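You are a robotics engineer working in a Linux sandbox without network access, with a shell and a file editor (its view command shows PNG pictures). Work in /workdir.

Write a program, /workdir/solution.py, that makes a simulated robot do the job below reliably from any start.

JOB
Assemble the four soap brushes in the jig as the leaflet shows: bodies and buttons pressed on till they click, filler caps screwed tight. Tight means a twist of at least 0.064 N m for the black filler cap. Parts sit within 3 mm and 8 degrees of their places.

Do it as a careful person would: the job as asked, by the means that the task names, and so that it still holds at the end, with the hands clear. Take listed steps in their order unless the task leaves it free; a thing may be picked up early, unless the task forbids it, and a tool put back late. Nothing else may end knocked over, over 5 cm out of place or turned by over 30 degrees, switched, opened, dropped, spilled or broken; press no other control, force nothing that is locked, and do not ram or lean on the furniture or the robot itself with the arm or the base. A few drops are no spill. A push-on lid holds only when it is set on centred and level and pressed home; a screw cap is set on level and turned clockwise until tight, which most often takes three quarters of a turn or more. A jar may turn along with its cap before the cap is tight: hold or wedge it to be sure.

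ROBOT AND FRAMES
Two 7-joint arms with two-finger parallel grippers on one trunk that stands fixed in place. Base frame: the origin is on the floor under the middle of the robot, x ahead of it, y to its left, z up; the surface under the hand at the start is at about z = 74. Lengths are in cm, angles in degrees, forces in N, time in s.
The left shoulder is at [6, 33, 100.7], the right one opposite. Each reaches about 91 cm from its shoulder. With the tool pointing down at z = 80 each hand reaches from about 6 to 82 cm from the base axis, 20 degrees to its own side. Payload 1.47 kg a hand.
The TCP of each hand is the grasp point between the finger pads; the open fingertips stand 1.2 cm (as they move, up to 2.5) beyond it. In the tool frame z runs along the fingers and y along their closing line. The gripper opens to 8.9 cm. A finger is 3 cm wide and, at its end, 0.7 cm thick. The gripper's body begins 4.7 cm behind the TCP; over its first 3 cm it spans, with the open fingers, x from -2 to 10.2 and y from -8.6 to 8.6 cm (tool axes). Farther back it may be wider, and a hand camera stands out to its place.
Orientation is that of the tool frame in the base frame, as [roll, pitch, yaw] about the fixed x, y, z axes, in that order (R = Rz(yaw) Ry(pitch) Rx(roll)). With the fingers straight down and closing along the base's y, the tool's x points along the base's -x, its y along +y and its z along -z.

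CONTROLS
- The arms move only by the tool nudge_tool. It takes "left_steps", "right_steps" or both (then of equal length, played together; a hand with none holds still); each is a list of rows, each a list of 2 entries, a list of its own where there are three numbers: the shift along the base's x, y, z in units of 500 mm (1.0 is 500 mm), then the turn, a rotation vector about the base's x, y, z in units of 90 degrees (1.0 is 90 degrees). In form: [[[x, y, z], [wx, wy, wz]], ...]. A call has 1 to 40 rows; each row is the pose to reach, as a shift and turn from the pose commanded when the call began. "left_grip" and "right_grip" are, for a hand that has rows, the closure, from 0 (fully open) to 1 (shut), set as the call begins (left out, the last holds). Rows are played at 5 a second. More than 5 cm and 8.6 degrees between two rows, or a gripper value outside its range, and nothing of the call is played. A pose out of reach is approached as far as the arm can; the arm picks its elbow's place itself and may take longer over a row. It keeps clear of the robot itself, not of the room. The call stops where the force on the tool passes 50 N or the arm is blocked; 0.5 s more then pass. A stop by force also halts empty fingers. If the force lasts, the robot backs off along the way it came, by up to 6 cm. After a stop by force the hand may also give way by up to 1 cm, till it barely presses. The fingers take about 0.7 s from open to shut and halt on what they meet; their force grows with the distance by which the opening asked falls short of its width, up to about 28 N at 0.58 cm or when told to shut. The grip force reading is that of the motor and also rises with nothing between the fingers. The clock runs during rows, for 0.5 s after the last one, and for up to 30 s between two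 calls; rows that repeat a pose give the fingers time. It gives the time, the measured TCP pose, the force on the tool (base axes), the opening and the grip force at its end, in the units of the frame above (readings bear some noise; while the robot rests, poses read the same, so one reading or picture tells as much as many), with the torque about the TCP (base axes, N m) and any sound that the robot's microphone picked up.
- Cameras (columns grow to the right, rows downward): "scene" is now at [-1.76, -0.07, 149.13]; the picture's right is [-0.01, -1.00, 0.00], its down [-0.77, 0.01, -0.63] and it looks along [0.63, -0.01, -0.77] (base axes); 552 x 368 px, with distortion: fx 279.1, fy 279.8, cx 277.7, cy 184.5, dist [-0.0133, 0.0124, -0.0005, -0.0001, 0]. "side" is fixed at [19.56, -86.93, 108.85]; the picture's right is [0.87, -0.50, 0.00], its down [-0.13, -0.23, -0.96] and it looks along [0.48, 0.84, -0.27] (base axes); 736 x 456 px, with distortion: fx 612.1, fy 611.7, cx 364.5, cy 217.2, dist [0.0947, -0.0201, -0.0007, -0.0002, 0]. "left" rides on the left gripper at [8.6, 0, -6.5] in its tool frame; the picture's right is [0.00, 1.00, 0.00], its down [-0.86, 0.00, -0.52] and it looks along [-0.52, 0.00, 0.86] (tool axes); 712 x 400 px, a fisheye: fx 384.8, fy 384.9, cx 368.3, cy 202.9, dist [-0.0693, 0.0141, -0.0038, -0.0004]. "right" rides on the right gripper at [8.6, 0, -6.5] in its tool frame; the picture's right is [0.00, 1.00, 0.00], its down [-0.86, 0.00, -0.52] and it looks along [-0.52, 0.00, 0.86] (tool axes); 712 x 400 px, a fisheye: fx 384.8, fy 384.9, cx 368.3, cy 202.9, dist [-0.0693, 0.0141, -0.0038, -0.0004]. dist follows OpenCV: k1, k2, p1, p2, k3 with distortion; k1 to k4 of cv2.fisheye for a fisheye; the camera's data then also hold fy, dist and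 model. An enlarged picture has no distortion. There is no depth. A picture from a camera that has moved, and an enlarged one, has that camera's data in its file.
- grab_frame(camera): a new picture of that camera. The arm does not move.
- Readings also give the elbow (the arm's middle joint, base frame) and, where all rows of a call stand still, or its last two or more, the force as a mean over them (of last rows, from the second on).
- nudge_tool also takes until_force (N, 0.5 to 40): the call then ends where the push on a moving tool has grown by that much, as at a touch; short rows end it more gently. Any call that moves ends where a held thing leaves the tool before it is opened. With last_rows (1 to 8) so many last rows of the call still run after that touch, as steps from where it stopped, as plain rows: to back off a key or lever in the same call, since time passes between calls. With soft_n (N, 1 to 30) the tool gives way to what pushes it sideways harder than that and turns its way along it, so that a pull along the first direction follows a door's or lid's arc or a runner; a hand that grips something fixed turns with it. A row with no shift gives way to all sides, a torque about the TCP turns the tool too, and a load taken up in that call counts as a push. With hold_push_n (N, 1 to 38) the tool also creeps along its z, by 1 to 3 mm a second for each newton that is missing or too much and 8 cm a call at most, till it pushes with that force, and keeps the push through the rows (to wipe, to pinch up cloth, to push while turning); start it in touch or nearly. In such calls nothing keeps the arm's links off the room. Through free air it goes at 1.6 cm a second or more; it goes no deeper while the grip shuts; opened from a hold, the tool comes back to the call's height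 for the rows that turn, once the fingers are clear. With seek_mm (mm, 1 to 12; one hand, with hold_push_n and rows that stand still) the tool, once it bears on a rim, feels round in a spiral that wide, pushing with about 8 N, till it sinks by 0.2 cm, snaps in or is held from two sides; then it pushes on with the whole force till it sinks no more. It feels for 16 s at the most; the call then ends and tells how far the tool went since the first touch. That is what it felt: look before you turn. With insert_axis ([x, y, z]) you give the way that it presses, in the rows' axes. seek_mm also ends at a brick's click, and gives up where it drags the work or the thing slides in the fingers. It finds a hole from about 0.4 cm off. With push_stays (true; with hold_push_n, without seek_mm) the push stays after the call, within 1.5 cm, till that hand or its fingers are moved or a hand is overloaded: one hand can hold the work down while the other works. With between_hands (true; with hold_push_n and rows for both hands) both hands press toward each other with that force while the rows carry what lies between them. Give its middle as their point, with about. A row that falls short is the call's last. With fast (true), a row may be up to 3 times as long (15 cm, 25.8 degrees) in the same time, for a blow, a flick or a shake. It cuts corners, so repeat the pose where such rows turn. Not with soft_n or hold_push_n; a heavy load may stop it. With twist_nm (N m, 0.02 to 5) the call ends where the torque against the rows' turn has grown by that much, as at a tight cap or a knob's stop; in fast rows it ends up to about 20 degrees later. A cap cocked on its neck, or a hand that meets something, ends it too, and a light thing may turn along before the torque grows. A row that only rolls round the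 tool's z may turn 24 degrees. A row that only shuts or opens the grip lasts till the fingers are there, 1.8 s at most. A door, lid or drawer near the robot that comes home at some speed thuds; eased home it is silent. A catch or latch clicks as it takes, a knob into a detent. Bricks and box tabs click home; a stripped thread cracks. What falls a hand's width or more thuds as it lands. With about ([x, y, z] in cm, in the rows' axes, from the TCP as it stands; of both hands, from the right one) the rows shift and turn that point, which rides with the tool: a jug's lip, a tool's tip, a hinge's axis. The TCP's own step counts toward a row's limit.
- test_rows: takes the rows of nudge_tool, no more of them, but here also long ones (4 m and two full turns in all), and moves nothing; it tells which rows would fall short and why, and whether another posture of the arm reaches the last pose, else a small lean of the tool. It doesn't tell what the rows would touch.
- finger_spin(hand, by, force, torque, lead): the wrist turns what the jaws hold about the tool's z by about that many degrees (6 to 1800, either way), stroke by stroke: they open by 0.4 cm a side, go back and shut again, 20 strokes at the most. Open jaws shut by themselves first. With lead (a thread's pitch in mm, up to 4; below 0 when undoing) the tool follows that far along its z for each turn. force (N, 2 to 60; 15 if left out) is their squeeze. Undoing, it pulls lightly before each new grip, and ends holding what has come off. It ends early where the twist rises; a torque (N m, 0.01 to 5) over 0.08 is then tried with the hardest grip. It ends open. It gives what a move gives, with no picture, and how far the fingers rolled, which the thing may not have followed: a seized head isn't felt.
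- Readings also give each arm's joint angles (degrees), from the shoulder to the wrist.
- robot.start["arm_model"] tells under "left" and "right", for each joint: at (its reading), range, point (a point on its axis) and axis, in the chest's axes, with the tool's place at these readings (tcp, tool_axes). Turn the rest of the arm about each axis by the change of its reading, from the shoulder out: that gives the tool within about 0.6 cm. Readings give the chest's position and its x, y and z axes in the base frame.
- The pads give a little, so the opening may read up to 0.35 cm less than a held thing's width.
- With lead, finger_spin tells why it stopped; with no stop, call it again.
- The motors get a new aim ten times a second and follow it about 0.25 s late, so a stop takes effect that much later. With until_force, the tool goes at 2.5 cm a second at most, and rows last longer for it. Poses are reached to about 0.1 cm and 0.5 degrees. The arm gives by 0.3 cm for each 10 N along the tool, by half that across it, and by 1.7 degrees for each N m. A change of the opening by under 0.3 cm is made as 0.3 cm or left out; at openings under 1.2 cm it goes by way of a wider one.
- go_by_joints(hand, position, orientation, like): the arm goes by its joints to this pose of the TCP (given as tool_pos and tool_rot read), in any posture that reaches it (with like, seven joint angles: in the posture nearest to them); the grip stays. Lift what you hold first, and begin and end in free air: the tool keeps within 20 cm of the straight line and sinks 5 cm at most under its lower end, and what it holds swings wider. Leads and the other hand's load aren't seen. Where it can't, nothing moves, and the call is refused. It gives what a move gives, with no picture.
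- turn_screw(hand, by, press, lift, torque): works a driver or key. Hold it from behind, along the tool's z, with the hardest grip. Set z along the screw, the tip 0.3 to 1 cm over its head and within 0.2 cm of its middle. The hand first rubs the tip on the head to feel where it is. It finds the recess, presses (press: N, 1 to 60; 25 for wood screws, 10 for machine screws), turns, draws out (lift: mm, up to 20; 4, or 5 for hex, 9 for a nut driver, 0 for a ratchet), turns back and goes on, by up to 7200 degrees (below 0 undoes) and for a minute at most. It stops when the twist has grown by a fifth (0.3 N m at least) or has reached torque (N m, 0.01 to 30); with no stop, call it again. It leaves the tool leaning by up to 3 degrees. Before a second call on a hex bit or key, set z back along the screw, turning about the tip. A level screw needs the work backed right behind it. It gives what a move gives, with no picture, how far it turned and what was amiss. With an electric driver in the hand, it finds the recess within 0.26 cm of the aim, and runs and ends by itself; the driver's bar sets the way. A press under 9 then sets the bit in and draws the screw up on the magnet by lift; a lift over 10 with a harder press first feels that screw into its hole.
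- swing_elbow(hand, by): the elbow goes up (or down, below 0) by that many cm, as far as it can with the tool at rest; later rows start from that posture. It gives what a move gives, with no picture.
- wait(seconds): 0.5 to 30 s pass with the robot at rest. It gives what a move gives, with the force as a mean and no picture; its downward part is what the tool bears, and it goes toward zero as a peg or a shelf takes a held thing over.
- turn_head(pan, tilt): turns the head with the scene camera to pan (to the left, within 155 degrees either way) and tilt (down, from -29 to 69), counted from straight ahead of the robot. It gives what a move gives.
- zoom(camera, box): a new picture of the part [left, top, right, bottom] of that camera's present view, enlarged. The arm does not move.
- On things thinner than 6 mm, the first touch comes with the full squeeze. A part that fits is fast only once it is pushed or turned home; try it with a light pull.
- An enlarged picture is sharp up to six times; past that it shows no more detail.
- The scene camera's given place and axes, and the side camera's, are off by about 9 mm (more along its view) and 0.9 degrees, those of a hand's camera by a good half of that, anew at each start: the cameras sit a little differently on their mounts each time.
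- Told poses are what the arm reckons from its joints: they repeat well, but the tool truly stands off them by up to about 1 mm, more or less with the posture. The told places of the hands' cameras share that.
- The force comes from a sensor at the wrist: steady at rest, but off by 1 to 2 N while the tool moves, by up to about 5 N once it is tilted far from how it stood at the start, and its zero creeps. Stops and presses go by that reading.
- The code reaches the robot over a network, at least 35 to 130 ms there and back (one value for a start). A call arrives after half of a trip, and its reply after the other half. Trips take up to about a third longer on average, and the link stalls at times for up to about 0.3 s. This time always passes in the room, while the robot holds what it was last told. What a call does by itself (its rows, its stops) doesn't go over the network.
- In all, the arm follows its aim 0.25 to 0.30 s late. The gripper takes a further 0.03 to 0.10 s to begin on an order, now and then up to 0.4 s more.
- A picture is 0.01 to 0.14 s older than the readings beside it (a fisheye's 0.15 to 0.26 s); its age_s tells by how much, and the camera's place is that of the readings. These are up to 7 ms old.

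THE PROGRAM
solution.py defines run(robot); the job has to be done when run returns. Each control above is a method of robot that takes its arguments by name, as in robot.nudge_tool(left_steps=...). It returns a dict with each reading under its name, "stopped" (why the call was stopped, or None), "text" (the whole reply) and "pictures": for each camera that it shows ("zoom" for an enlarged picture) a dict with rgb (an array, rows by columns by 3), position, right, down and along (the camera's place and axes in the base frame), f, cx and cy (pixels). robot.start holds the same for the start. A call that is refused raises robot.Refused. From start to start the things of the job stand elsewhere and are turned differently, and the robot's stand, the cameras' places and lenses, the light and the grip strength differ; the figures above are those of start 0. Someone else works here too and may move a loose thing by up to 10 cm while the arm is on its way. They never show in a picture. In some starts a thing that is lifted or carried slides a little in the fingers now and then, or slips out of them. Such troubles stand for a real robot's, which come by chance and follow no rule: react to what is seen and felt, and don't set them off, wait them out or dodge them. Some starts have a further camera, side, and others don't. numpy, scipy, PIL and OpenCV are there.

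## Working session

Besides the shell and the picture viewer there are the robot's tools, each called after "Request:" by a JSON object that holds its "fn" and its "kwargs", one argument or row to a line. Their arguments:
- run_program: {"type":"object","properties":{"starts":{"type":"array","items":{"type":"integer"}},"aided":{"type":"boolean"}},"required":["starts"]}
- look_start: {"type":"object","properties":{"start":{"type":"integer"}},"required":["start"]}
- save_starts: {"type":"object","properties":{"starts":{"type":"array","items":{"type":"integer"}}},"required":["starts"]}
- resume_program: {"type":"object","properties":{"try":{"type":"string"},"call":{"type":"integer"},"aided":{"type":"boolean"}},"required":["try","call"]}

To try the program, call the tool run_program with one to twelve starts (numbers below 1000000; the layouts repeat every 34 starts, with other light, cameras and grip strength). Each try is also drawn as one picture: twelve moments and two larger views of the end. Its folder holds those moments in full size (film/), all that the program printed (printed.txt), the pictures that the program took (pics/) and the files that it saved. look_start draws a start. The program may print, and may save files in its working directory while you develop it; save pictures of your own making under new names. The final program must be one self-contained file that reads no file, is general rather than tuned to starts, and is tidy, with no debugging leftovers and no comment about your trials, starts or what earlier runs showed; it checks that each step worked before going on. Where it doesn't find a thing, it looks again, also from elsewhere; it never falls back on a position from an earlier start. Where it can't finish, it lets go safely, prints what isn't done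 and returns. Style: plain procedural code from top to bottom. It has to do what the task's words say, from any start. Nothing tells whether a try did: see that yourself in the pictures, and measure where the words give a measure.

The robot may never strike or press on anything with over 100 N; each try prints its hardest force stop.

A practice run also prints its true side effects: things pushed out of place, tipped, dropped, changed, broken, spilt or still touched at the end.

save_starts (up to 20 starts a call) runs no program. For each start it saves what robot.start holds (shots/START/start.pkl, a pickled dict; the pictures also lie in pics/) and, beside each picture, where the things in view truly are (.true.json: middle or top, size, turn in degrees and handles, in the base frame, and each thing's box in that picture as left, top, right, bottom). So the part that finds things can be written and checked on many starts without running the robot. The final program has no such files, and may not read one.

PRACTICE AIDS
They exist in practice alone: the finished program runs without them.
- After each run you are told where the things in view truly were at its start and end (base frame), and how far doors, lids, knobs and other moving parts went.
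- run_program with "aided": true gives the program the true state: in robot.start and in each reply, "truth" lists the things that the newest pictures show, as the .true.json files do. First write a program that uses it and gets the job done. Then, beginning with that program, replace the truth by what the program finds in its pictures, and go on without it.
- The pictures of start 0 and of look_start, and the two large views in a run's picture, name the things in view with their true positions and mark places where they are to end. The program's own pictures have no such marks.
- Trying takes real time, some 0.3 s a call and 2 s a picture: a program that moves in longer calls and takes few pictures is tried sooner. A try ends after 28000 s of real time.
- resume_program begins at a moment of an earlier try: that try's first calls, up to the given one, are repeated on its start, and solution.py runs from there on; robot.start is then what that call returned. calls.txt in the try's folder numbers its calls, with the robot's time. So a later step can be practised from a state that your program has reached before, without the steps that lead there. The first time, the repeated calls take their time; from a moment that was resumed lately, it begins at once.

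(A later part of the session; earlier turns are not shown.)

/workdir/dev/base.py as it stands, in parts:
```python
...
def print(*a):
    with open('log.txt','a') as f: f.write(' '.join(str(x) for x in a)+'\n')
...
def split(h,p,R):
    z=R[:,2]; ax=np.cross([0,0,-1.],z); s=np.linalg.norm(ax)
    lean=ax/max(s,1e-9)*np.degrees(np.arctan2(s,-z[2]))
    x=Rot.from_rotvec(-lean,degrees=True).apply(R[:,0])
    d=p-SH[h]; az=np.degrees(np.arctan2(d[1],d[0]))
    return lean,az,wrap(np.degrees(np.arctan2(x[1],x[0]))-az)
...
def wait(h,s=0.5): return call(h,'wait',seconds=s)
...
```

View /workdir/dev/m030.png

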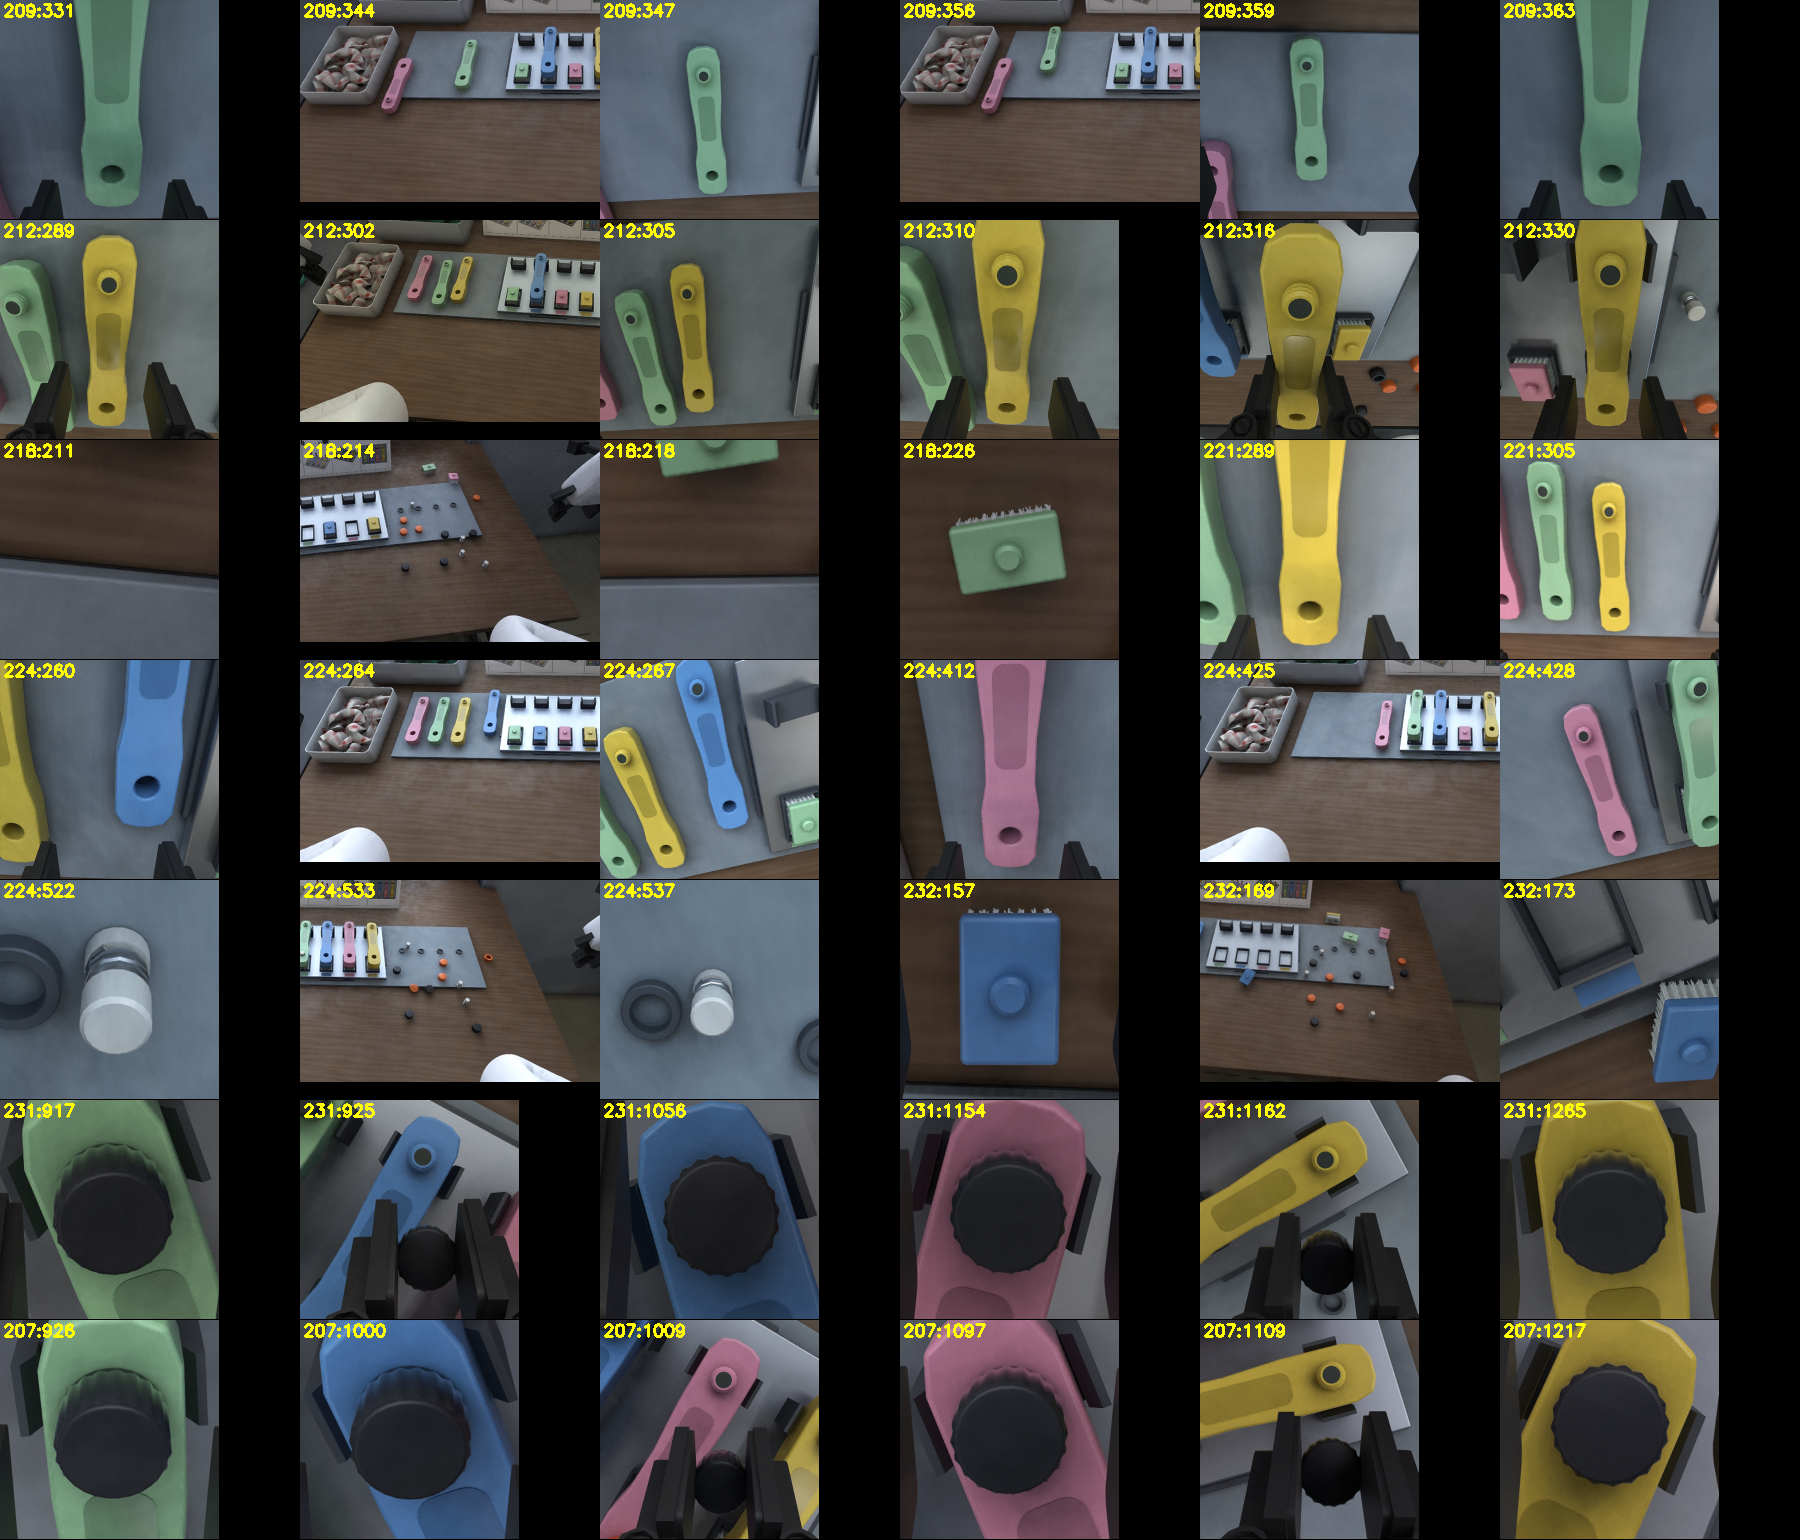

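```bash
cd /workdir && nproc && ls -l --time-style=full-iso runs/030_start231 runs/030_start237 | head -20; ls -l --time-style=full-iso runs/030_start231/pics | awk '{print $6,$7,$9}' | sort | sed -n '2p;$p'; ls -ld --time-style=full-iso runs/02[5-9]* | awk '{print $6,$7,$9}' | sed -n '1p;13p;25p;26p;27p;28p;29p;30p'; tail -22 runs/030_start231/calls.txt; sed -n 20,135p solution.py; sed -n 1224,1250p solution.py; grep -n -E "THREAD|^SEAT|^MIDDLE|CAP" solution.py | head -20
```

```text
2
runs/030_start231:
total 1480
-rw-r--r-- 1 agent agent   27624 1970-01-01 00:00:00.000000000 +0000 calls.txt
drwxr-xr-x 2 agent agent    4096 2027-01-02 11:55:21.745711986 +0000 film
-rw-r--r-- 1 agent agent 1366044 1970-01-01 00:00:00.000000000 +0000 film.png
drwxr-xr-x 2 agent agent   12288 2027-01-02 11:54:47.515447809 +0000 pics
-rw-r--r-- 1 agent agent       0 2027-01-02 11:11:29.588108807 +0000 printed.txt
-rw-r--r-- 1 agent agent   99080 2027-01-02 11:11:29.274891573 +0000 solution.py

runs/030_start237:
total 1528
-rw-r--r-- 1 agent agent   20666 1970-01-01 00:00:00.000000000 +0000 calls.txt
drwxr-xr-x 2 agent agent    4096 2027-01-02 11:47:52.633693043 +0000 film
-rw-r--r-- 1 agent agent 1420562 1970-01-01 00:00:00.000000000 +0000 film.png
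drwxr-xr-x 2 agent agent   12288 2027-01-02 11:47:17.649888390 +0000 pics
-rw-r--r-- 1 agent agent       0 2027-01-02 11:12:04.725602448 +0000 printed.txt
-rw-r--r-- 1 agent agent   99080 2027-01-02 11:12:04.411687445 +0000 solution.py
1970-01-01 00:00:00.000000000 000_left.json
1970-01-01 00:00:00.000000000 925_zoom.png
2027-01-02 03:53:43.280930364 runs/025_start137
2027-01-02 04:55:52.921087674 runs/026_start171
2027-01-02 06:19:37.925299620 runs/027_start24
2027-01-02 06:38:30.813347404 runs/027_start27
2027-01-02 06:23:19.985308986 runs/027_start28
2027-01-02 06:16:09.813290843 runs/027_start33
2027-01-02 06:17:39.249294615 runs/027_start58
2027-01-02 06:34:21.541336890 runs/027_start61
1184 1657.9 s nudge_tool
1185 1658.7 s nudge_tool
1186 1659.5 s nudge_tool
1187 1660.3 s nudge_tool
1188 1661.0 s nudge_tool
1189 1662.9 s nudge_tool
1190 1664.4 s nudge_tool
1191 1665.2 s nudge_tool
1192 1666.0 s nudge_tool
1193 1666.8 s nudge_tool
1194 1667.6 s nudge_tool
1195 1668.3 s nudge_tool
1196 1669.1 s nudge_tool
1197 1669.9 s nudge_tool
1198 1670.7 s nudge_tool
1199 1671.5 s nudge_tool
1200 1673.1 s nudge_tool
1201 1674.8 s nudge_tool
1202 1676.8 s nudge_tool
1203 1676.9 s zoom
1204 1679.6 s nudge_tool
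1205 1681.5 s go_by_joints
BRUSH_COLOURS = ("green", "blue", "pink", "yellow")
KINDS = ("pad", "body", "plunger", "button", "cap")
ROUND = {"plunger": "white", "button": "orange", "cap": "black"}

TABLE_Z = 74.0
PLATE_HEIGHT = 2.1
MAT_HEIGHT = 0.9
STATION_Y = (9.9, 3.3, -3.3, -9.9)
LABEL_X = -3.72
NECK_X = 11.2

state = {}


# ---------------------------------------------------------------- geometry

def turn(axis, angle):
    """Rotation matrix about a named base axis or about a vector."""
    if isinstance(axis, str):
        axis = np.eye(3)["xyz".index(axis)]
    return Rotation.from_rotvec(np.asarray(axis, float) * angle, degrees=True).as_matrix()


def pose_of(position=(0, 0, 0), rotation=np.eye(3)):
    pose = np.eye(4)
    pose[:3, :3], pose[:3, 3] = rotation, position
    return pose


def shifted(pose, shift):
    return pose_of(pose[:3, 3] + shift, pose[:3, :3])


def inverse(pose):
    return np.linalg.inv(pose)


def carried(pose, points):
    """Points given in a frame, expressed outside it. Takes one pose or a stack of them."""
    points = np.asarray(points, float)
    origin = pose[..., :3, 3] if points.ndim == 1 else pose[..., None, :3, 3]
    return points @ np.swapaxes(pose[..., :3, :3], -1, -2) + origin


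def unit(vectors):
    return vectors / np.maximum(np.linalg.norm(vectors, axis=-1, keepdims=True), 1e-9)


def wrap(angle):
    return (angle + 180.0) % 360.0 - 180.0


def heading(vectors):
    return np.degrees(np.arctan2(vectors[..., 1], vectors[..., 0]))


def angle_between(first, second):
    return np.degrees(np.arccos(np.clip(np.sum(first * second, axis=-1), -1.0, 1.0)))


def rotation_vector(rotation):
    return Rotation.from_matrix(rotation).as_rotvec(degrees=True)


def tool_rotation(yaw, tilt=0.0):
    """Fingers down with the camera on the side that yaw points to; tilt swings them that way."""
    return turn("z", yaw) @ turn("y", -tilt) @ np.diag([1.0, -1.0, -1.0])


def fingertip(width):
    """How far the fingertips stand beyond the TCP at an opening."""
    return np.interp(width, [0, 1.2, 2.2, 3.2, 4, 5, 7, FULL_OPENING],
                     [2.46, 2.53, 2.53, 2.5, 2.44, 2.27, 1.89, 1.24])


CAMERA_MOUNT = pose_of([8.62, 0.0, -6.45], turn("y", -31.2) @ turn("z", 90))


# ---------------------------------------------------------------- moving the arms

def command(name, **arguments):
    """Calls one of the robot's controls, keeps its readings and notes a click."""
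    state["reply"] = getattr(state["robot"], name)(**arguments)
    state["clicked"] |= "snap" in state["reply"]["text"].partition("heard:")[2]
    return state["reply"]


def reading(hand, name):
    return np.array(state["reply"][hand + "_" + name], float)


def tool_pose(hand):
    rotation = Rotation.from_euler("xyz", reading(hand, "tool_rot"), degrees=True)
    return pose_of(reading(hand, "tool_pos"), rotation.as_matrix())


def rows_for(poses, base):
    return [[((pose[:3, 3] - base[:3, 3]) / 50).tolist(),
             (rotation_vector(pose[:3, :3] @ base[:3, :3].T) / 90).tolist()] for pose in poses]


def play(hand, poses, width=None, loaded=False, **options):
    """Plays poses as rows and keeps track of the commanded pose. Returns why it stopped, if so."""
    if width is not None:
        options[hand + "_grip"] = float(np.clip(1 - width / FULL_OPENING, 0, 1))
    options[hand + "_steps"] = rows_for(poses, state["aim"][hand])
    try:
        reply = command("nudge_tool", **options)
    except state["robot"].Refused:
        return "refused"
    error = tool_pose(hand)[:3, 3] - poses[-1][:3, 3]
    twist = rotation_vector(tool_pose(hand)[:3, :3] @ poses[-1][:3, :3].T)
    astray = np.linalg.norm(error) > 0.5 or np.linalg.norm(twist) > 4
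    pressing = loaded or astray and np.linalg.norm(reading(hand, "contact_force")) > 6
    if reply["stopped"] or ("out of reach" in reply["text"] if pressing else astray):
        state["aim"][hand], state["trust"][hand] = tool_pose(hand), 1
GRIPS = {
    "pad": [((0, 0, 1.85), 0, 0, 3.0, 0.0), ((0, 0, 1.85), 90, 0, 4.6, 0.5), ((0, 0.8, 1.85), 90, 0, 4.6, 3.0),
            ((0, -0.8, 1.85), 90, 0, 4.6, 3.0), ((0, 0, 0.9), 0, 0, 2.9, 3.5), ((0, 0, 0.9), 90, 0, 4.5, 4.0),
            ((-1.1, 0, 1.85), 0, 0, 3.0, 2.0)],
    "body": [((x, 0, z), spin, roll, width, cost + shallow) for spin in (0, 180)
             for z, roll, shallow in ((1.2, 0, 0), (1.55, 0, 3), (0.8, 180, 0), (0.45, 180, 3))
             for x, width, cost in ((0, 3.4, 0.0), (4.8, 2.7, 1.5), (10.6, 3.0, 2.5), (-1.1, 3.4, 4), (11.6, 3.0, 5))]
    + [((x, -roll / reach, 1), spin, roll, 2.0, cost + shallow) for spin in (0, 180) for roll in (90, -90)
       for reach, shallow in ((250, 0), (100, 3)) for x, cost in ((4.8, 0), (0.5, 1), (8, 1), (-1.4, 4), (12.6, 6))]
    + [((NECK_X, 0, 2.45), spin, 0, 1.4, 6.0) for spin in (0, 90, 180, 270)],
    "plunger": [((0, 0, 1.8), 0, 0, 1.2, 0.0), ((0, 0, 1.2), 0, 0, 1.2, 0.7), ((0, 0, 2.1), 0, 0, 1.2, 1.5),
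                ((0, 0, 1.2), 0, 90, 2.4, 2.0)],
    "button": [((0, 0, 0.65), 0, 0, 2.2, 0.0), ((0, 0, 0.4), 0, 0, 2.2, 2.0), ((0, 0, 0.9), 0, 0, 2.2, 2.0),
               ((0, -0.3, 0.65), 0, 90, 1.3, 2.0)],
    "cap": [((0, 0, 0.7), 0, 0, 2.17, 0.0), ((0, 0, 0.4), 0, 0, 2.17, 2.0), ((0, 0, 1.0), 0, 0, 2.17, 2.0),
            ((0, -0.3, 0.7), 0, 90, 1.4, 2.0)],
}
SPINS = {kind: np.array([pose_of(rotation=turn("z", spin)) for spin in range(0, 360, step)])
         for kind, step in zip(KINDS, (180, 360, 15, 15, 15))}
SEATS = {"pad": (0, 0, 0), "body": (0, 0, 2.2), "plunger": (0, 0, 2.6), "button": (0, 0, 4.15), "cap": (NECK_X, 0, 4.2)}
FINGER_GAP = 0.9
STROKE = 96


def seat_of(hand, kind, station):
    """Where a part belongs, in one hand's reckoning or, without a hand, in that of the maps."""
    return state["jig"].get(hand, state["bench"]) @ pose_of(np.add(SEATS[kind], [0, STATION_Y[station], 0]))
435:MIDDLE = {"pad": np.array([0, 0, 1.85]), "body": np.array([5.3, 0, 1.0]), "plunger": np.array([0, 0, 1.2]),
1243:SEATS = {"pad": (0, 0, 0), "body": (0, 0, 2.2), "plunger": (0, 0, 2.6), "button": (0, 0, 4.15), "cap": (NECK_X, 0, 4.2)}
1668:PITCH, THREAD = 0.3, 720
1829:    return PITCH * np.clip(state["turned"][station], 0, THREAD) / 360
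1844:    state["turned"][station] = min(state["turned"][station], THREAD) + 150
1864:        running = np.clip(np.median(twists[:20]), 0, 0.1) if turned < THREAD + 30 else 0
1866:        if tight or not holding(plan) or turned > 1.5 * THREAD:
1871:        elif careful or abs(turned - THREAD) < 27:
1876:    if tight and state["turned"][station] > 0.85 * THREAD:
1895:        state["turned"][station] = state["turned"][station] if state["turned"][station] > 0 else THREAD
```

```bash
cd /workdir && cat > dev/mkprobe.py <<'EOF'
import json,glob,sys,numpy as np
from scipy.spatial.transform import Rotation as R
start=sys.argv[1]
cfg={'231':([856,925,1068,1162],[(77.3,14.3),(77.3,7.7),(77.4,1.1),(77.4,-5.5)]),
     '207':([864,934,1009,1109],[(77.5,24.3),(77.5,17.7),(77.3,11.1),(77.5,4.5)])}[start]
M=(R.from_euler('y',-31.2,degrees=True)*R.from_euler('z',90,degrees=True)).as_matrix()
out=[]
for n,xy in zip(*cfg):
    j=json.load(open(glob.glob('runs/030_start%s/pics/%03d_*.json'%(start,n))[0]))
    C=np.array([j['right'],j['down'],j['along']]).T
    T=R.from_matrix(C@M.T); tcp=np.array(j['position'])-T.as_matrix()@[8.62,0,-6.45]
    print(n,j.get('camera'),T.as_euler('xyz',degrees=True).round(1),T.as_matrix()[:,2].round(3),tcp.round(2))
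    out.append((xy,T.as_euler('xyz',degrees=True).round(2).tolist()))
open('dev/probe_%s.py'%start,'w').write('CAPS = %r\n'%out+'''
import numpy as np
from scipy.spatial.transform import Rotation as R

def run(robot):
    for (x, y), rot in CAPS:
        z_axis = R.from_euler("xyz", rot, degrees=True).as_matrix()[:, 2]
        centre = np.array([x, y, 81.0])
        tcp = centre - 2.1 * z_axis
        hand = None
        for h in ("right", "left"):
            try:
                r = robot.go_by_joints(hand=h, position=(tcp + [0, 0, 12]).tolist(), orientation=rot)
                hand = h
                break
            except robot.Refused as e:
                print("refused", h, e)
        if hand is None:
            continue
        def nudge(rows, **k):
            return robot.nudge_tool(**{hand + "_steps": rows}, **k)
        def load(r):
            f, t = np.array(r[hand + "_contact_force"]), np.array(r[hand + "_ft_torque"])
            return f, t
        zero = [[0, 0, 0], [0, 0, 0]]
        nudge([zero] * 3, **{hand + "_grip": 1 - 3.4 / 8.88})
        r = nudge([[[0, 0, -k / 50], [0, 0, 0]] for k in range(1, 10)])
        r = nudge([[[0, 0, -k * 0.25 / 50], [0, 0, 0]] for k in range(1, 13)], until_force=5)
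        print("cap", x, y, hand, "at", r[hand + "_tool_pos"], "aim", tcp.round(2), r["stopped"])
        f0, t0 = load(robot.wait(seconds=1))
        r = nudge([zero] * 4, **{hand + "_grip": 1.0})
        for _ in range(3):
            f = load(r)[0] - f0
            r = nudge([[[f[0] * 0.012 / 50, f[1] * 0.012 / 50, 0], [0, 0, 0]]] * 3)
        about = centre - np.array(r[hand + "_tool_pos"])
        R0 = R.from_euler("xyz", r[hand + "_tool_rot"], degrees=True)
        print("  width", r[hand + "_width"])
        for step in range(14):
            f, t = load(r)
            twist = ((t - t0) - np.cross(about / 100, f - f0))[2]
            angle = -(R.from_euler("xyz", r[hand + "_tool_rot"], degrees=True) * R0.inv()).as_rotvec(degrees=True)[2]
            print("  turned %.1f twist %.3f force" % (angle, twist), (f - f0).round(1))
            if twist > 0.35:
                break
            r = nudge([[[0, 0, 0], [0, 0, -1.0 / 90]]] * 3, about=about.tolist())
        nudge([zero] * 3, **{hand + "_grip": 1 - 3.4 / 8.88})
        nudge([[[0, 0, k / 50], [0, 0, 0]] for k in range(1, 13)])
''')
EOF
python dev/mkprobe.py 231; python dev/mkprobe.py 207; cat runs/030_start231/pics/925_zoom.json; tail -1 runs/030_start207/calls.txt; cp dev/probe_231.py solution.py && python -m py_compile solution.py && echo "TEMP probe in solution.py: restore with cp dev/solution_final_030.py solution.py"
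```

```text
856 None [179.6 -15.3  30. ] [ 0.231  0.126 -0.965] [73.63 12.49 86.29]
925 None [179.6 -40.3  30.1] [ 0.563  0.318 -0.763] [73.26  5.61 86.43]
1068 None [179.6 -30.4  75.1] [ 0.137  0.487 -0.863] [76.07 -2.95 86.39]
1162 None [-180.   -25.2   60.2] [ 0.211  0.37  -0.905] [75.22 -8.94 86.41]
864 None [-179.8  -10.    45.1] [ 0.12   0.126 -0.985] [74.69 22.05 86.14]
934 None [-180.   -10.    30.3] [ 0.15   0.088 -0.985] [73.39 15.69 86.1 ]
1009 None [179.5 -30.1  30.5] [ 0.437  0.247 -0.865] [73.68  9.27 86.29]
1109 None [-179.8  -40.    74.9] [ 0.164  0.621 -0.766] [75.99  0.35 86.41]
{"position": [75.33, 6.85, 96.92], "right": [0.4973, -0.8676, 0.0049], "down": [-0.8564, -0.4918, -0.1575], "along": [0.139, 0.0742, -0.9875], "f": 1131.9, "cx": 339.9, "cy": 150.1, "age_s": 0.223}1158 1729.1 s go_by_joints
TEMP probe in solution.py: restore with cp dev/solution_final_030.py solution.py
```

```bash
cd /workdir && python - <<'EOF'
s=open('dev/mkprobe.py').read()
s=s.replace("out.append((xy,T.as_euler('xyz',degrees=True).round(2).tolist()))",
"yax=T.as_matrix()[:,1]; goal=tcp-[0,0,3.0]; off=(np.array([*xy,81.0])-goal)@yax; print('  off',round(off,2)); goal=goal+off*yax\n    out.append((xy,T.as_euler('xyz',degrees=True).round(2).tolist(),goal.round(2).tolist()))")
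s=s.replace("for (x, y), rot in CAPS:","for (x, y), rot, tcp in CAPS:").replace("tcp = centre - 2.1 * z_axis","tcp = np.array(tcp)")
open('dev/mkprobe.py','w').write(s)
EOF
python dev/mkprobe.py 231; python dev/mkprobe.py 207; cp dev/probe_231.py solution.py && python -m py_compile solution.py && head -1 solution.py
```

```text
856 None [179.6 -15.3  30. ] [ 0.231  0.126 -0.965] [73.63 12.49 86.29]
  off 0.25
925 None [179.6 -40.3  30.1] [ 0.563  0.318 -0.763] [73.26  5.61 86.43]
  off 0.18
1068 None [179.6 -30.4  75.1] [ 0.137  0.487 -0.863] [76.07 -2.95 86.39]
  off 0.21
1162 None [-180.   -25.2   60.2] [ 0.211  0.37  -0.905] [75.22 -8.94 86.41]
  off 0.19
864 None [-179.8  -10.    45.1] [ 0.12   0.126 -0.985] [74.69 22.05 86.14]
  off 0.41
934 None [-180.   -10.    30.3] [ 0.15   0.088 -0.985] [73.39 15.69 86.1 ]
  off 0.34
1009 None [179.5 -30.1  30.5] [ 0.437  0.247 -0.865] [73.68  9.27 86.29]
  off 0.23
1109 None [-179.8  -40.    74.9] [ 0.164  0.621 -0.766] [75.99  0.35 86.41]
  off 0.39
CAPS = [((77.3, 14.3), [179.62, -15.26, 30.0], [73.75, 12.28, 83.29]), ((77.3, 7.7), [179.64, -40.26, 30.06], [73.35, 5.45, 83.43]), ((77.4, 1.1), [179.57, -30.36, 75.14], [76.28, -3.01, 83.39]), ((77.4, -5.5), [-179.96, -25.21, 60.24], [75.38, -9.04, 83.41])]
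```

Request:
{"fn": "resume_program", "kwargs": {
  "try": "030_start231",
  "call": 1205,
  "aided": false
}}

```text
start 231: the program ran to its end; ended at 1819 s after 102 calls; force stops 0; side effects: none; picture: runs/031_start231/film.png
truly, at the start (base frame, cm): green bristle pad middle [80.5, -26.6, 76.2], turned 138.0 degrees; pump plunger middle [72.5, -15.0, 76.1], turned -90.0 degrees; blue bristle pad middle [87.3, 1.5, 75.3], turned 102.0 degrees; pump plunger middle [49.7, -9.1, 75.2], turned 117.0 degrees; pink bristle pad middle [77.7, -34.7, 76.2], turned 70.0 degrees; pump plunger middle [51.6, -29.0, 75.2], turned -144.0 degrees; yellow bristle pad middle [78.5, -20.8, 76.2], turned -90.0 degrees; pump plunger middle [65.3, -32.9, 76.1], turned 43.0 degrees; green brush body middle [71.4, 35.7, 76.3], turned -90.0 degrees; orange button middle [63.4, -20.7, 75.5], turned -9.0 degrees; black filler cap middle [68.3, -22.3, 75.6], turned 116.0 degrees; blue brush body middle [63.1, 22.7, 76.3], turned -93.0 degrees; orange button middle [55.5, -13.9, 74.6], turned 155.0 degrees; black filler cap middle [49.1, -16.3, 74.7], turned 123.0 degrees; pink brush body middle [69.2, 44.3, 76.3], turned -92.0 degrees; orange button middle [67.8, -26.6, 75.5], turned -90.0 degrees
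truly, at the end (base frame, cm): green bristle pad middle [66.1, 14.6, 77.4], turned 90.0 degrees; pump plunger middle [66.3, 7.8, 79.9], turned -74.0 degrees; blue bristle pad middle [66.2, 7.8, 77.4], turned 90.0 degrees; pump plunger middle [66.1, 14.5, 79.9], turned 146.0 degrees; pink bristle pad middle [66.0, 1.3, 77.4], turned 89.0 degrees; pump plunger middle [66.0, 1.4, 79.9], turned -118.0 degrees; yellow bristle pad middle [66.0, -5.3, 77.4], turned -91.0 degrees; pump plunger middle [66.0, -5.3, 79.8], turned 65.0 degrees; green brush body middle [71.4, 14.5, 79.7], turned -91.0 degrees; orange button middle [66.2, 7.8, 80.9], turned 0.0 degrees; black filler cap middle [77.4, 7.8, 81.2], turned -40.0 degrees; blue brush body middle [71.6, 7.8, 79.6], turned -90.0 degrees; orange button middle [66.1, 14.6, 81.0], turned -177.0 degrees; black filler cap middle [77.3, 14.3, 81.0], turned -156.0 degrees; pink brush body middle [71.3, 1.2, 79.6], turned -91.0 degrees; orange button middle [74.9, -1.1, 76.7], turned 42.0 degrees
0 force [-0.3  0.1 -0.2]
  turned 11.0 twist -0.004 force [-0.2  0.   0.1]
  turned 12.2 twist 0.014 force [ 0.  -0.1  0. ]
  turned 13.0 twist 0.019 force [-0.1 -0.3 -0.1]
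refused right it found no way there; nothing moved
cap 77.3 7.7 left at [73.35, 5.49, 83.39] aim [73.35  5.45 83.43] None
  width 0.0
  turned -0.0 twist 0.020 force [ 0.1 -0.2  0.2]
  turned 0.7 twist -0.018 force [0.  0.2 0.2]
  turned 1.7 twist -0.004 force [0.  0.1 0.4]
  turned 2.7 twist -0.044 force [-0.1  0.3  0.1]
  turned 3.8 twist -0.013 force [ 0.2  0.2 -0.1]
  turned 4.8 twist -0.010 force [0.2 0.1 0.1]
  turned 5.8 twist -0.040 force [0.1 0.3 0.3]
  turned 6.8 twist -0.047 force [-0.4  0.2  0. ]
  turned 7.8 twist -0.014 force [0.  0.1 0.2]
  turned 8.8 twist -0.028 force [-0.2  0.1  0.3]
  turned 9.8 twist -0.018 force [-0.2  0.1  0.3]
  turned 10.8 twist -0.002 force [-0.1  0.   0.1]
  turned 11.8 twist -0.048 force [-0.1  0.4  0.2]
  turned 12.8 twist -0.018 force [-0.2  0.1  0.3]
cap 77.4 1.1 right at [76.24, -3.02, 83.43] aim [76.28 -3.01 83.39] None
  width 0.0
  turned -0.0 twist -0.044 force [-0.3  0.1 -0.1]
  turned 0.7 twist 0.013 force [0.1 0.1 0. ]
  turned 1.7 twist -0.013 force [0.  0.3 0.1]
  turned 3.0 twist -0.025 force [-0.1  0.1  0. ]
  turned 4.0 twist -0.026 force [-0.2 -0.2 -0.1]
  turned 4.9 twist 0.000 force [ 0.   0.  -0.1]
  turned 5.7 twist -0.031 force [-0.2  0.2 -0.1]
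  turned 6.7 twist -0.055 force [-0.3  0.2 -0.1]
  turned 8.0 twist -0.006 force [ 0.1  0.  -0.1]
  turned 9.0 twist -0.020 force [0.  0.  0.1]
  turned 10.0 twist -0.059 force [-0.2  0.1 -0.1]
  turned 11.0 twist -0.005 force [ 0.1 -0.1 -0.1]
  turned 11.8 twist -0.038 force [-0.2  0.   0.3]
  turned 12.8 twist -0.037 force [-0.2 -0.1  0.1]
cap 77.4 -5.5 right at [75.38, -9.09, 83.39] aim [75.38 -9.04 83.41] None
  width 0.0
  turned -0.0 twist 0.014 force [0.1 0.  0.1]
  turned 1.0 twist 0.035 force [ 0.2  0.1 -0.1]
  turned 2.2 twist -0.008 force [0.  0.4 0. ]
  turned 3.0 twist 0.023 force [ 0.2  0.2 -0.2]
  turned 4.0 twist 0.022 force [0.1 0.1 0. ]
  turned 5.0 twist 0.012 force [ 0.1  0.1 -0.3]
  turned 6.0 twist 0.014 force [0.1 0.  0. ]
  turned 7.0 twist -0.021 force [-0.2  0.2  0. ]
  turned 8.3 twist 0.008 force [ 0.   0.1 -0.1]
  turned 9.0 twist 0.017 force [0.2 0.  0. ]
  turned 10.0 twist -0.027 force [-0.2  0.   0. ]
  turned 11.0 twist -0.029 force [-0.2  0.1  0. ]
  turned 12.0 twist -0.006 force [ 0.1  0.  -0.3]
  turned 13.0 twist -0.012 force [ 0.   0.1 -0.2]
```

```bash
cd /workdir && cp dev/solution_final_030.py solution.py && md5sum solution.py && d=$(ls -dt runs/* | head -1) && echo $d && cat $d/printed.txt
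```

```text
375aadf7f9b1ada8feba397147fb83ba  solution.py
runs/031_start231
refused right it found no way there; nothing moved
cap 77.3 14.3 left at [73.72, 12.28, 83.3] aim [73.75 12.28 83.29] None
  width 0.0
  turned -0.0 twist 0.002 force [0.1 0.  0.1]
  turned 1.0 twist -0.002 force [0.1 0.1 0. ]
  turned 2.0 twist -0.004 force [0.  0.1 0. ]
  turned 3.0 twist -0.016 force [-0.3  0.  -0.1]
  turned 4.0 twist -0.026 force [-0.1  0.1  0. ]
  turned 5.0 twist 0.017 force [ 0.  -0.2  0. ]
  turned 6.0 twist -0.006 force [-0.1  0.1 -0.1]
  turned 7.0 twist 0.021 force [ 0.2 -0.2 -0.2]
  turned 8.0 twist 0.012 force [-0.1 -0.1 -0.1]
  turned 9.0 twist 0.006 force [ 0.   0.1 -0.1]
  turned 10.0 twist -0.010 force [-0.3  0.1 -0.2]
  turned 11.0 twist -0.004 force [-0.2  0.   0.1]
  turned 12.2 twist 0.014 force [ 0.  -0.1  0. ]
  turned 13.0 twist 0.019 force [-0.1 -0.3 -0.1]
refused right it found no way there; nothing moved
cap 77.3 7.7 left at [73.35, 5.49, 83.39] aim [73.35  5.45 83.43] None
  width 0.0
  turned -0.0 twist 0.020 force [ 0.1 -0.2  0.2]
  turned 0.7 twist -0.018 force [0.  0.2 0.2]
  turned 1.7 twist -0.004 force [0.  0.1 0.4]
  turned 2.7 twist -0.044 force [-0.1  0.3  0.1]
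  turned 3.8 twist -0.013 force [ 0.2  0.2 -0.1]
  turned 4.8 twist -0.010 force [0.2 0.1 0.1]
  turned 5.8 twist -0.040 force [0.1 0.3 0.3]
  turned 6.8 twist -0.047 force [-0.4  0.2  0. ]
  turned 7.8 twist -0.014 force [0.  0.1 0.2]
  turned 8.8 twist -0.028 force [-0.2  0.1  0.3]
  turned 9.8 twist -0.018 force [-0.2  0.1  0.3]
  turned 10.8 twist -0.002 force [-0.1  0.   0.1]
  turned 11.8 twist -0.048 force [-0.1  0.4  0.2]
  turned 12.8 twist -0.018 force [-0.2  0.1  0.3]
cap 77.4 1.1 right at [76.24, -3.02, 83.43] aim [76.28 -3.01 83.39] None
  width 0.0
  turned -0.0 twist -0.044 force [-0.3  0.1 -0.1]
  turned 0.7 twist 0.013 force [0.1 0.1 0. ]
  turned 1.7 twist -0.013 force [0.  0.3 0.1]
  turned 3.0 twist -0.025 force [-0.1  0.1  0. ]
  turned 4.0 twist -0.026 force [-0.2 -0.2 -0.1]
  turned 4.9 twist 0.000 force [ 0.   0.  -0.1]
  turned 5.7 twist -0.031 force [-0.2  0.2 -0.1]
  turned 6.7 twist -0.055 force [-0.3  0.2 -0.1]
  turned 8.0 twist -0.006 force [ 0.1  0.  -0.1]
  turned 9.0 twist -0.020 force [0.  0.  0.1]
  turned 10.0 twist -0.059 force [-0.2  0.1 -0.1]
  turned 11.0 twist -0.005 force [ 0.1 -0.1 -0.1]
  turned 11.8 twist -0.038 force [-0.2  0.   0.3]
  turned 12.8 twist -0.037 force [-0.2 -0.1  0.1]
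cap 77.4 -5.5 right at [75.38, -9.09, 83.39] aim [75.38 -9.04 83.41] None
  width 0.0
  turned -0.0 twist 0.014 force [0.1 0.  0.1]
  turned 1.0 twist 0.035 force [ 0.2  0.1 -0.1]
  turned 2.2 twist -0.008 force [0.  0.4 0. ]
  turned 3.0 twist 0.023 force [ 0.2  0.2 -0.2]
  turned 4.0 twist 0.022 force [0.1 0.1 0. ]
  turned 5.0 twist 0.012 force [ 0.1  0.1 -0.3]
  turned 6.0 twist 0.014 force [0.1 0.  0. ]
  turned 7.0 twist -0.021 force [-0.2  0.2  0. ]
  turned 8.3 twist 0.008 force [ 0.   0.1 -0.1]
  turned 9.0 twist 0.017 force [0.2 0.  0. ]
  turned 10.0 twist -0.027 force [-0.2  0.   0. ]
  turned 11.0 twist -0.029 force [-0.2  0.1  0. ]
  turned 12.0 twist -0.006 force [ 0.1  0.  -0.3]
  turned 13.0 twist -0.012 force [ 0.   0.1 -0.2]
```

```bash
cd /workdir && ls runs/031_start231 runs/031_start231/film runs/031_start231/pics | head -50; head -5 runs/031_start231/calls.txt; sed -n '1203,1208p' runs/031_start231/calls.txt; grep -n -A8 "^def lifted" solution.py; python - <<'EOF'
import glob,cv2,numpy as np
fs=[sorted(glob.glob('runs/030_start231/film/*.png'))[-1]]+sorted(glob.glob('runs/031_start231/film/*.png'))
t=[]
for f in fs[:13]:
    im=cv2.imread(f);h,w=im.shape[:2]
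    c=im[int(.36*h):int(.58*h),int(.38*w):int(.66*w)]
    c=cv2.resize(c,(448,220),interpolation=cv2.INTER_CUBIC)
    cv2.putText(c,f.split('/')[1][:3]+' '+f.split('/')[-1],(5,18),0,.55,(0,255,255),2);t.append(c)
while len(t)%4:t.append(np.zeros_like(t[0]))
cv2.imwrite('dev/m031.png',np.vstack([np.hstack(t[i:i+4]) for i in range(0,len(t),4)]))
EOF
```

```text
runs/031_start231:
calls.txt
film
film.png
printed.txt
solution.py

runs/031_start231/film:
00_0s.png
01_47s.png
02_86s.png
03_169s.png
04_283s.png
05_448s.png
06_618s.png
07_857s.png
08_1056s.png
09_1303s.png
10_1527s.png
11_1819s.png
1 5.0 s nudge_tool
2 6.2 s nudge_tool
3 7.2 s go_by_joints
4 12.2 s nudge_tool
5 13.4 s nudge_tool
1203 1665.9 s zoom
1204 1668.7 s nudge_tool
1205 1670.8 s go_by_joints
1206 1674.0 s go_by_joints
1207 1676.0 s nudge_tool
1208 1678.3 s nudge_tool
1420:def lifted(pose, height):
1421-    """A pose raised without the fingers moving along their closing line."""
1422-    return shifted(pose, height * unit(UP - pose[:3, 1] * pose[2, 1]))
1423-
1424-
1425-def picture_of(hand, *things):
1426-    """An enlarged picture of the given pairs of a model and its pose."""
1427-    points = np.vstack([carried(pose, model["edges"][::5, :3]) for model, pose in things])
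1428-    return take(hand, np.vstack([around(point, 1.0) for point in points]))ls: cannot access 'runs/031_start231/pics': No such file or directory
```

View /workdir/dev/m031.png

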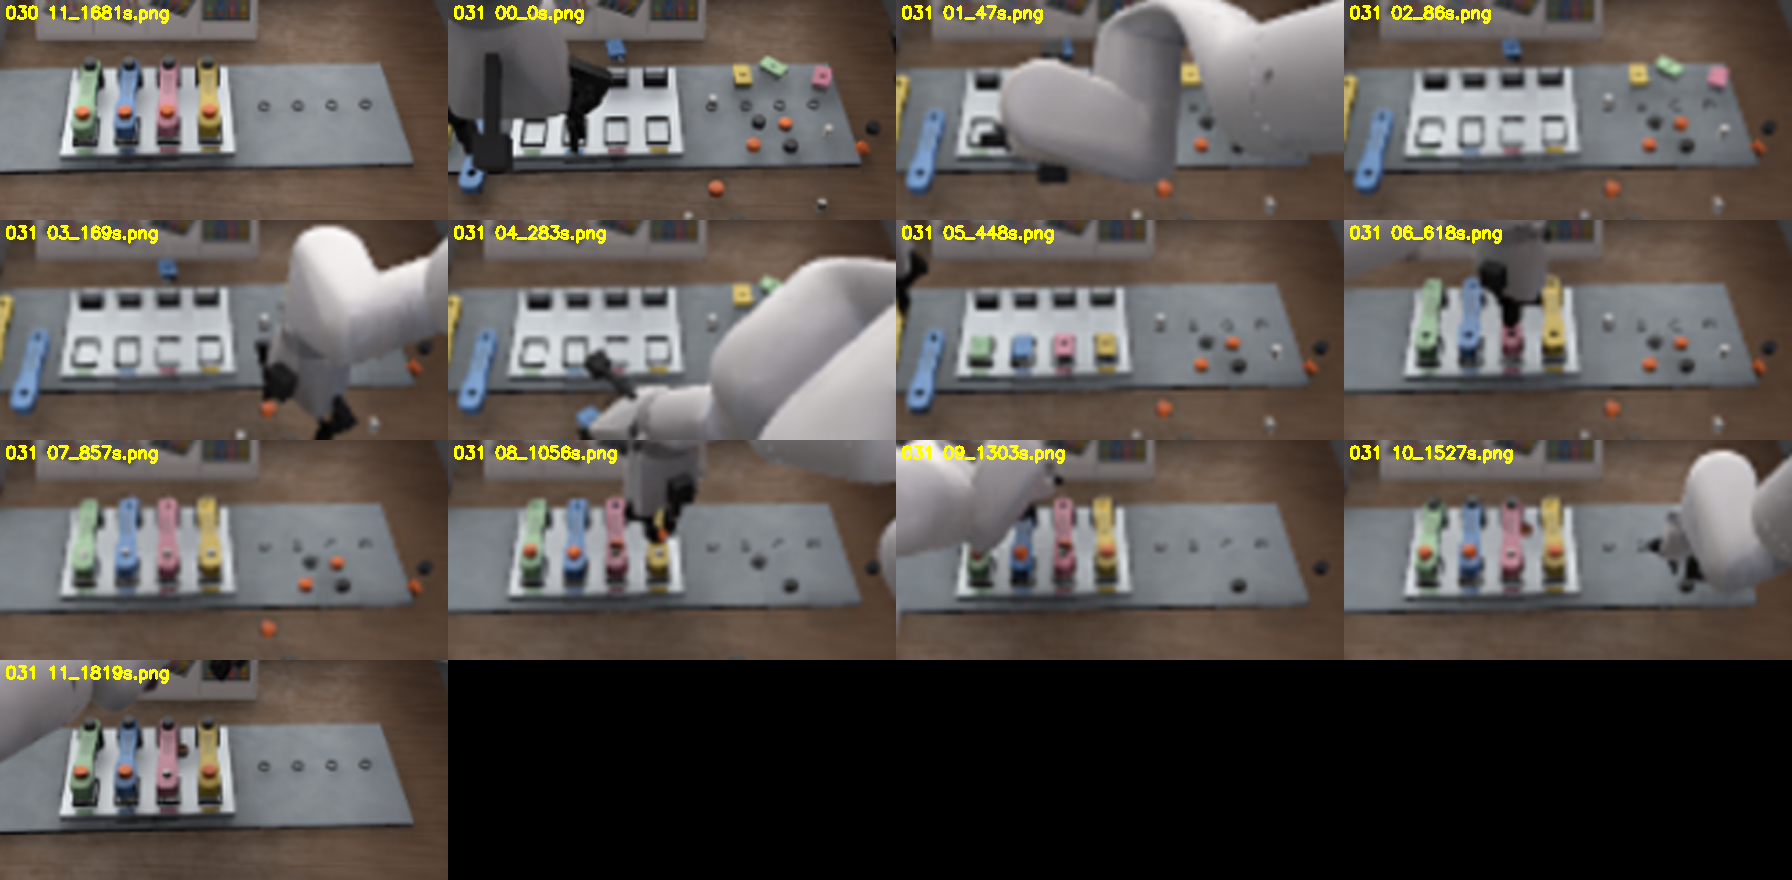

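```bash
cd /workdir && grep -n -A16 -E "^def (travel|descend|let_go|set_width|tare|unload|load_on|holding|park)\(" solution.py | grep -v '^--$' | cut -d- -f2- | head -190; grep -n "^HOVER\|HOVER =" solution.py
```

```text
211:def set_width(hand, width):
    return play(hand, [state["aim"][hand]], width, loaded=True)


# ---------------------------------------------------------------- cameras

def view_of(camera, picture):
    """A picture with its camera's corrected pose and with its colour cast taken out."""
    axes = np.array([picture["right"], picture["down"], picture["along"]], float).T
    told = pose_of(picture["position"], Rotation.from_matrix(axes).as_matrix())
    return {"camera": camera, "told": told, "pose": told @ state["mount_error"][camera],
            "image": picture["rgb"].astype(np.float32) * state["white"][camera],
            "focal": np.array([picture["f"], picture.get("fy", picture["f"])]),
            "middle": np.array([picture["cx"], picture["cy"]]),
            "model": picture.get("model"), "dist": picture.get("dist")}


554:def park(load=None):
    """Takes the busy hand to its side of the table, out of the other's way and of the head's view."""
    hand, state["busy"] = state["busy"], None
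    if hand:
        pass_over(hand, (PARKED if wound_up(hand, EASY_LIMITS) else READY)[hand], load=load)
        swing_to(hand, PARKED[hand])


562:def travel(hand, goal, width=None, load=None, settle=1):
    """Gives a hand its turn and takes it to a pose; once more from its parking place if the arm winds itself up."""
    for last in (False, True):
        if state["busy"] != hand:
            park()
            swing_to(hand, READY[hand])
            state["busy"] = hand
        stopped = pass_over(hand, goal, width, load, settle)
        if last or not wound_up(hand, LOADED_LIMITS if load else EASY_LIMITS):
            return stopped
        park(load)


def eye_pose(point, yaw, tilt, distance, above):
    """The tool pose that has a point so many degrees above the middle of the hand's picture."""
    rotation = tool_rotation(yaw, tilt)
    sight = rotation @ CAMERA_MOUNT[:3, :3] @ turn("x", above)[:, 2]
1431:def tare(hand):
    """Takes the present force and torque as those of a tool that touches nothing."""
    state["zero"] = np.array([reading(hand, "contact_force"), reading(hand, "ft_torque")]) @ tool_pose(hand)[:3, :3]


1436:def load_on(hand):
    """The force and the torque on the tool since it was tared."""
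    felt = np.array([reading(hand, "contact_force"), reading(hand, "ft_torque")])
    return felt - state["zero"] @ tool_pose(hand)[:3, :3].T


1442:def holding(plan):
    return abs(reading(plan["hand"], "width") - plan["width"]) < 0.4 and reading(plan["hand"], "finger_force") > 3


def find_again(part, slack=None):
    """Looks for a part that is not where it was thought to be: first close by, then with the head."""
    part.update(measured=False, placed=False, score=2.0)
    if not (slack and locate(part, slack)):
        state["lost"].append(dict(part))
        survey()


def lose(plan):
    """Goes after a part that has left the fingers."""
    hand, part = plan["hand"], plan["part"]
    place = carried(tool_pose(hand) @ part["grasp"], MIDDLE[part["kind"]])
    part.update(new_part(part["kind"], part["colour"], place))
1506:def descend(hand, goal, force=8):
    """Goes slowly down to a pose unless it touches something on the way. Returns why it stopped, if it did."""
    return play(hand, between(hand, state["aim"][hand], goal, step=0.25) + [goal] * 2, until_force=force)


def push(hand, force, lowest):
    """Goes down till it pushes with a force, hears a click, meets a knock or is at the lowest height.

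    A light push gives way sideways; a firm one keeps its line, although the arm bends under it.
    """
    line, steady = tool_pose(hand)[:2, 3], 0
    for _ in range(40):
        felt, place = load_on(hand)[0], tool_pose(hand)[:3, 3]
        side = 0.012 * felt[:2] * ramp(np.linalg.norm(felt[:2]), 0.5, 1.0) + 0.7 * (force > 10) * (line - place[:2])
        steady = steady + 1 if felt[2] > force - 1.5 else 0
        patience = 0 if force > 10 or felt[2] > force + 6 or side @ side < 2e-4 else 3
        if state["clicked"] or place[2] < lowest + 0.03 or steady > patience:
1529:def unload(hand):
    """Commands the pose that the arm is bent to, so that it stops pushing."""
    play(hand, [pose_of(tool_pose(hand)[:3, 3], state["aim"][hand][:3, :3])], loaded=True)


1534:def let_go(hand, opening):
    """Takes the load off, opens the fingers and lifts them clear."""
    unload(hand)
    set_width(hand, opening)
    move(hand, lifted(state["aim"][hand], HOVER), step=1.5, settle=2)


def withdraw(hand, opening):
    """Opens a hand, draws it back along its fingers and parks it."""
    set_width(hand, opening)
    move(hand, state["aim"][hand] @ pose_of([0, 0, -8]), step=2)
    state["busy"] = hand
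    park()


def hand_over(plan):
    """Stands a body that is held upside down on end in the air, and lets the other hand take it from its top."""
1412:HOVER = 3.2
```

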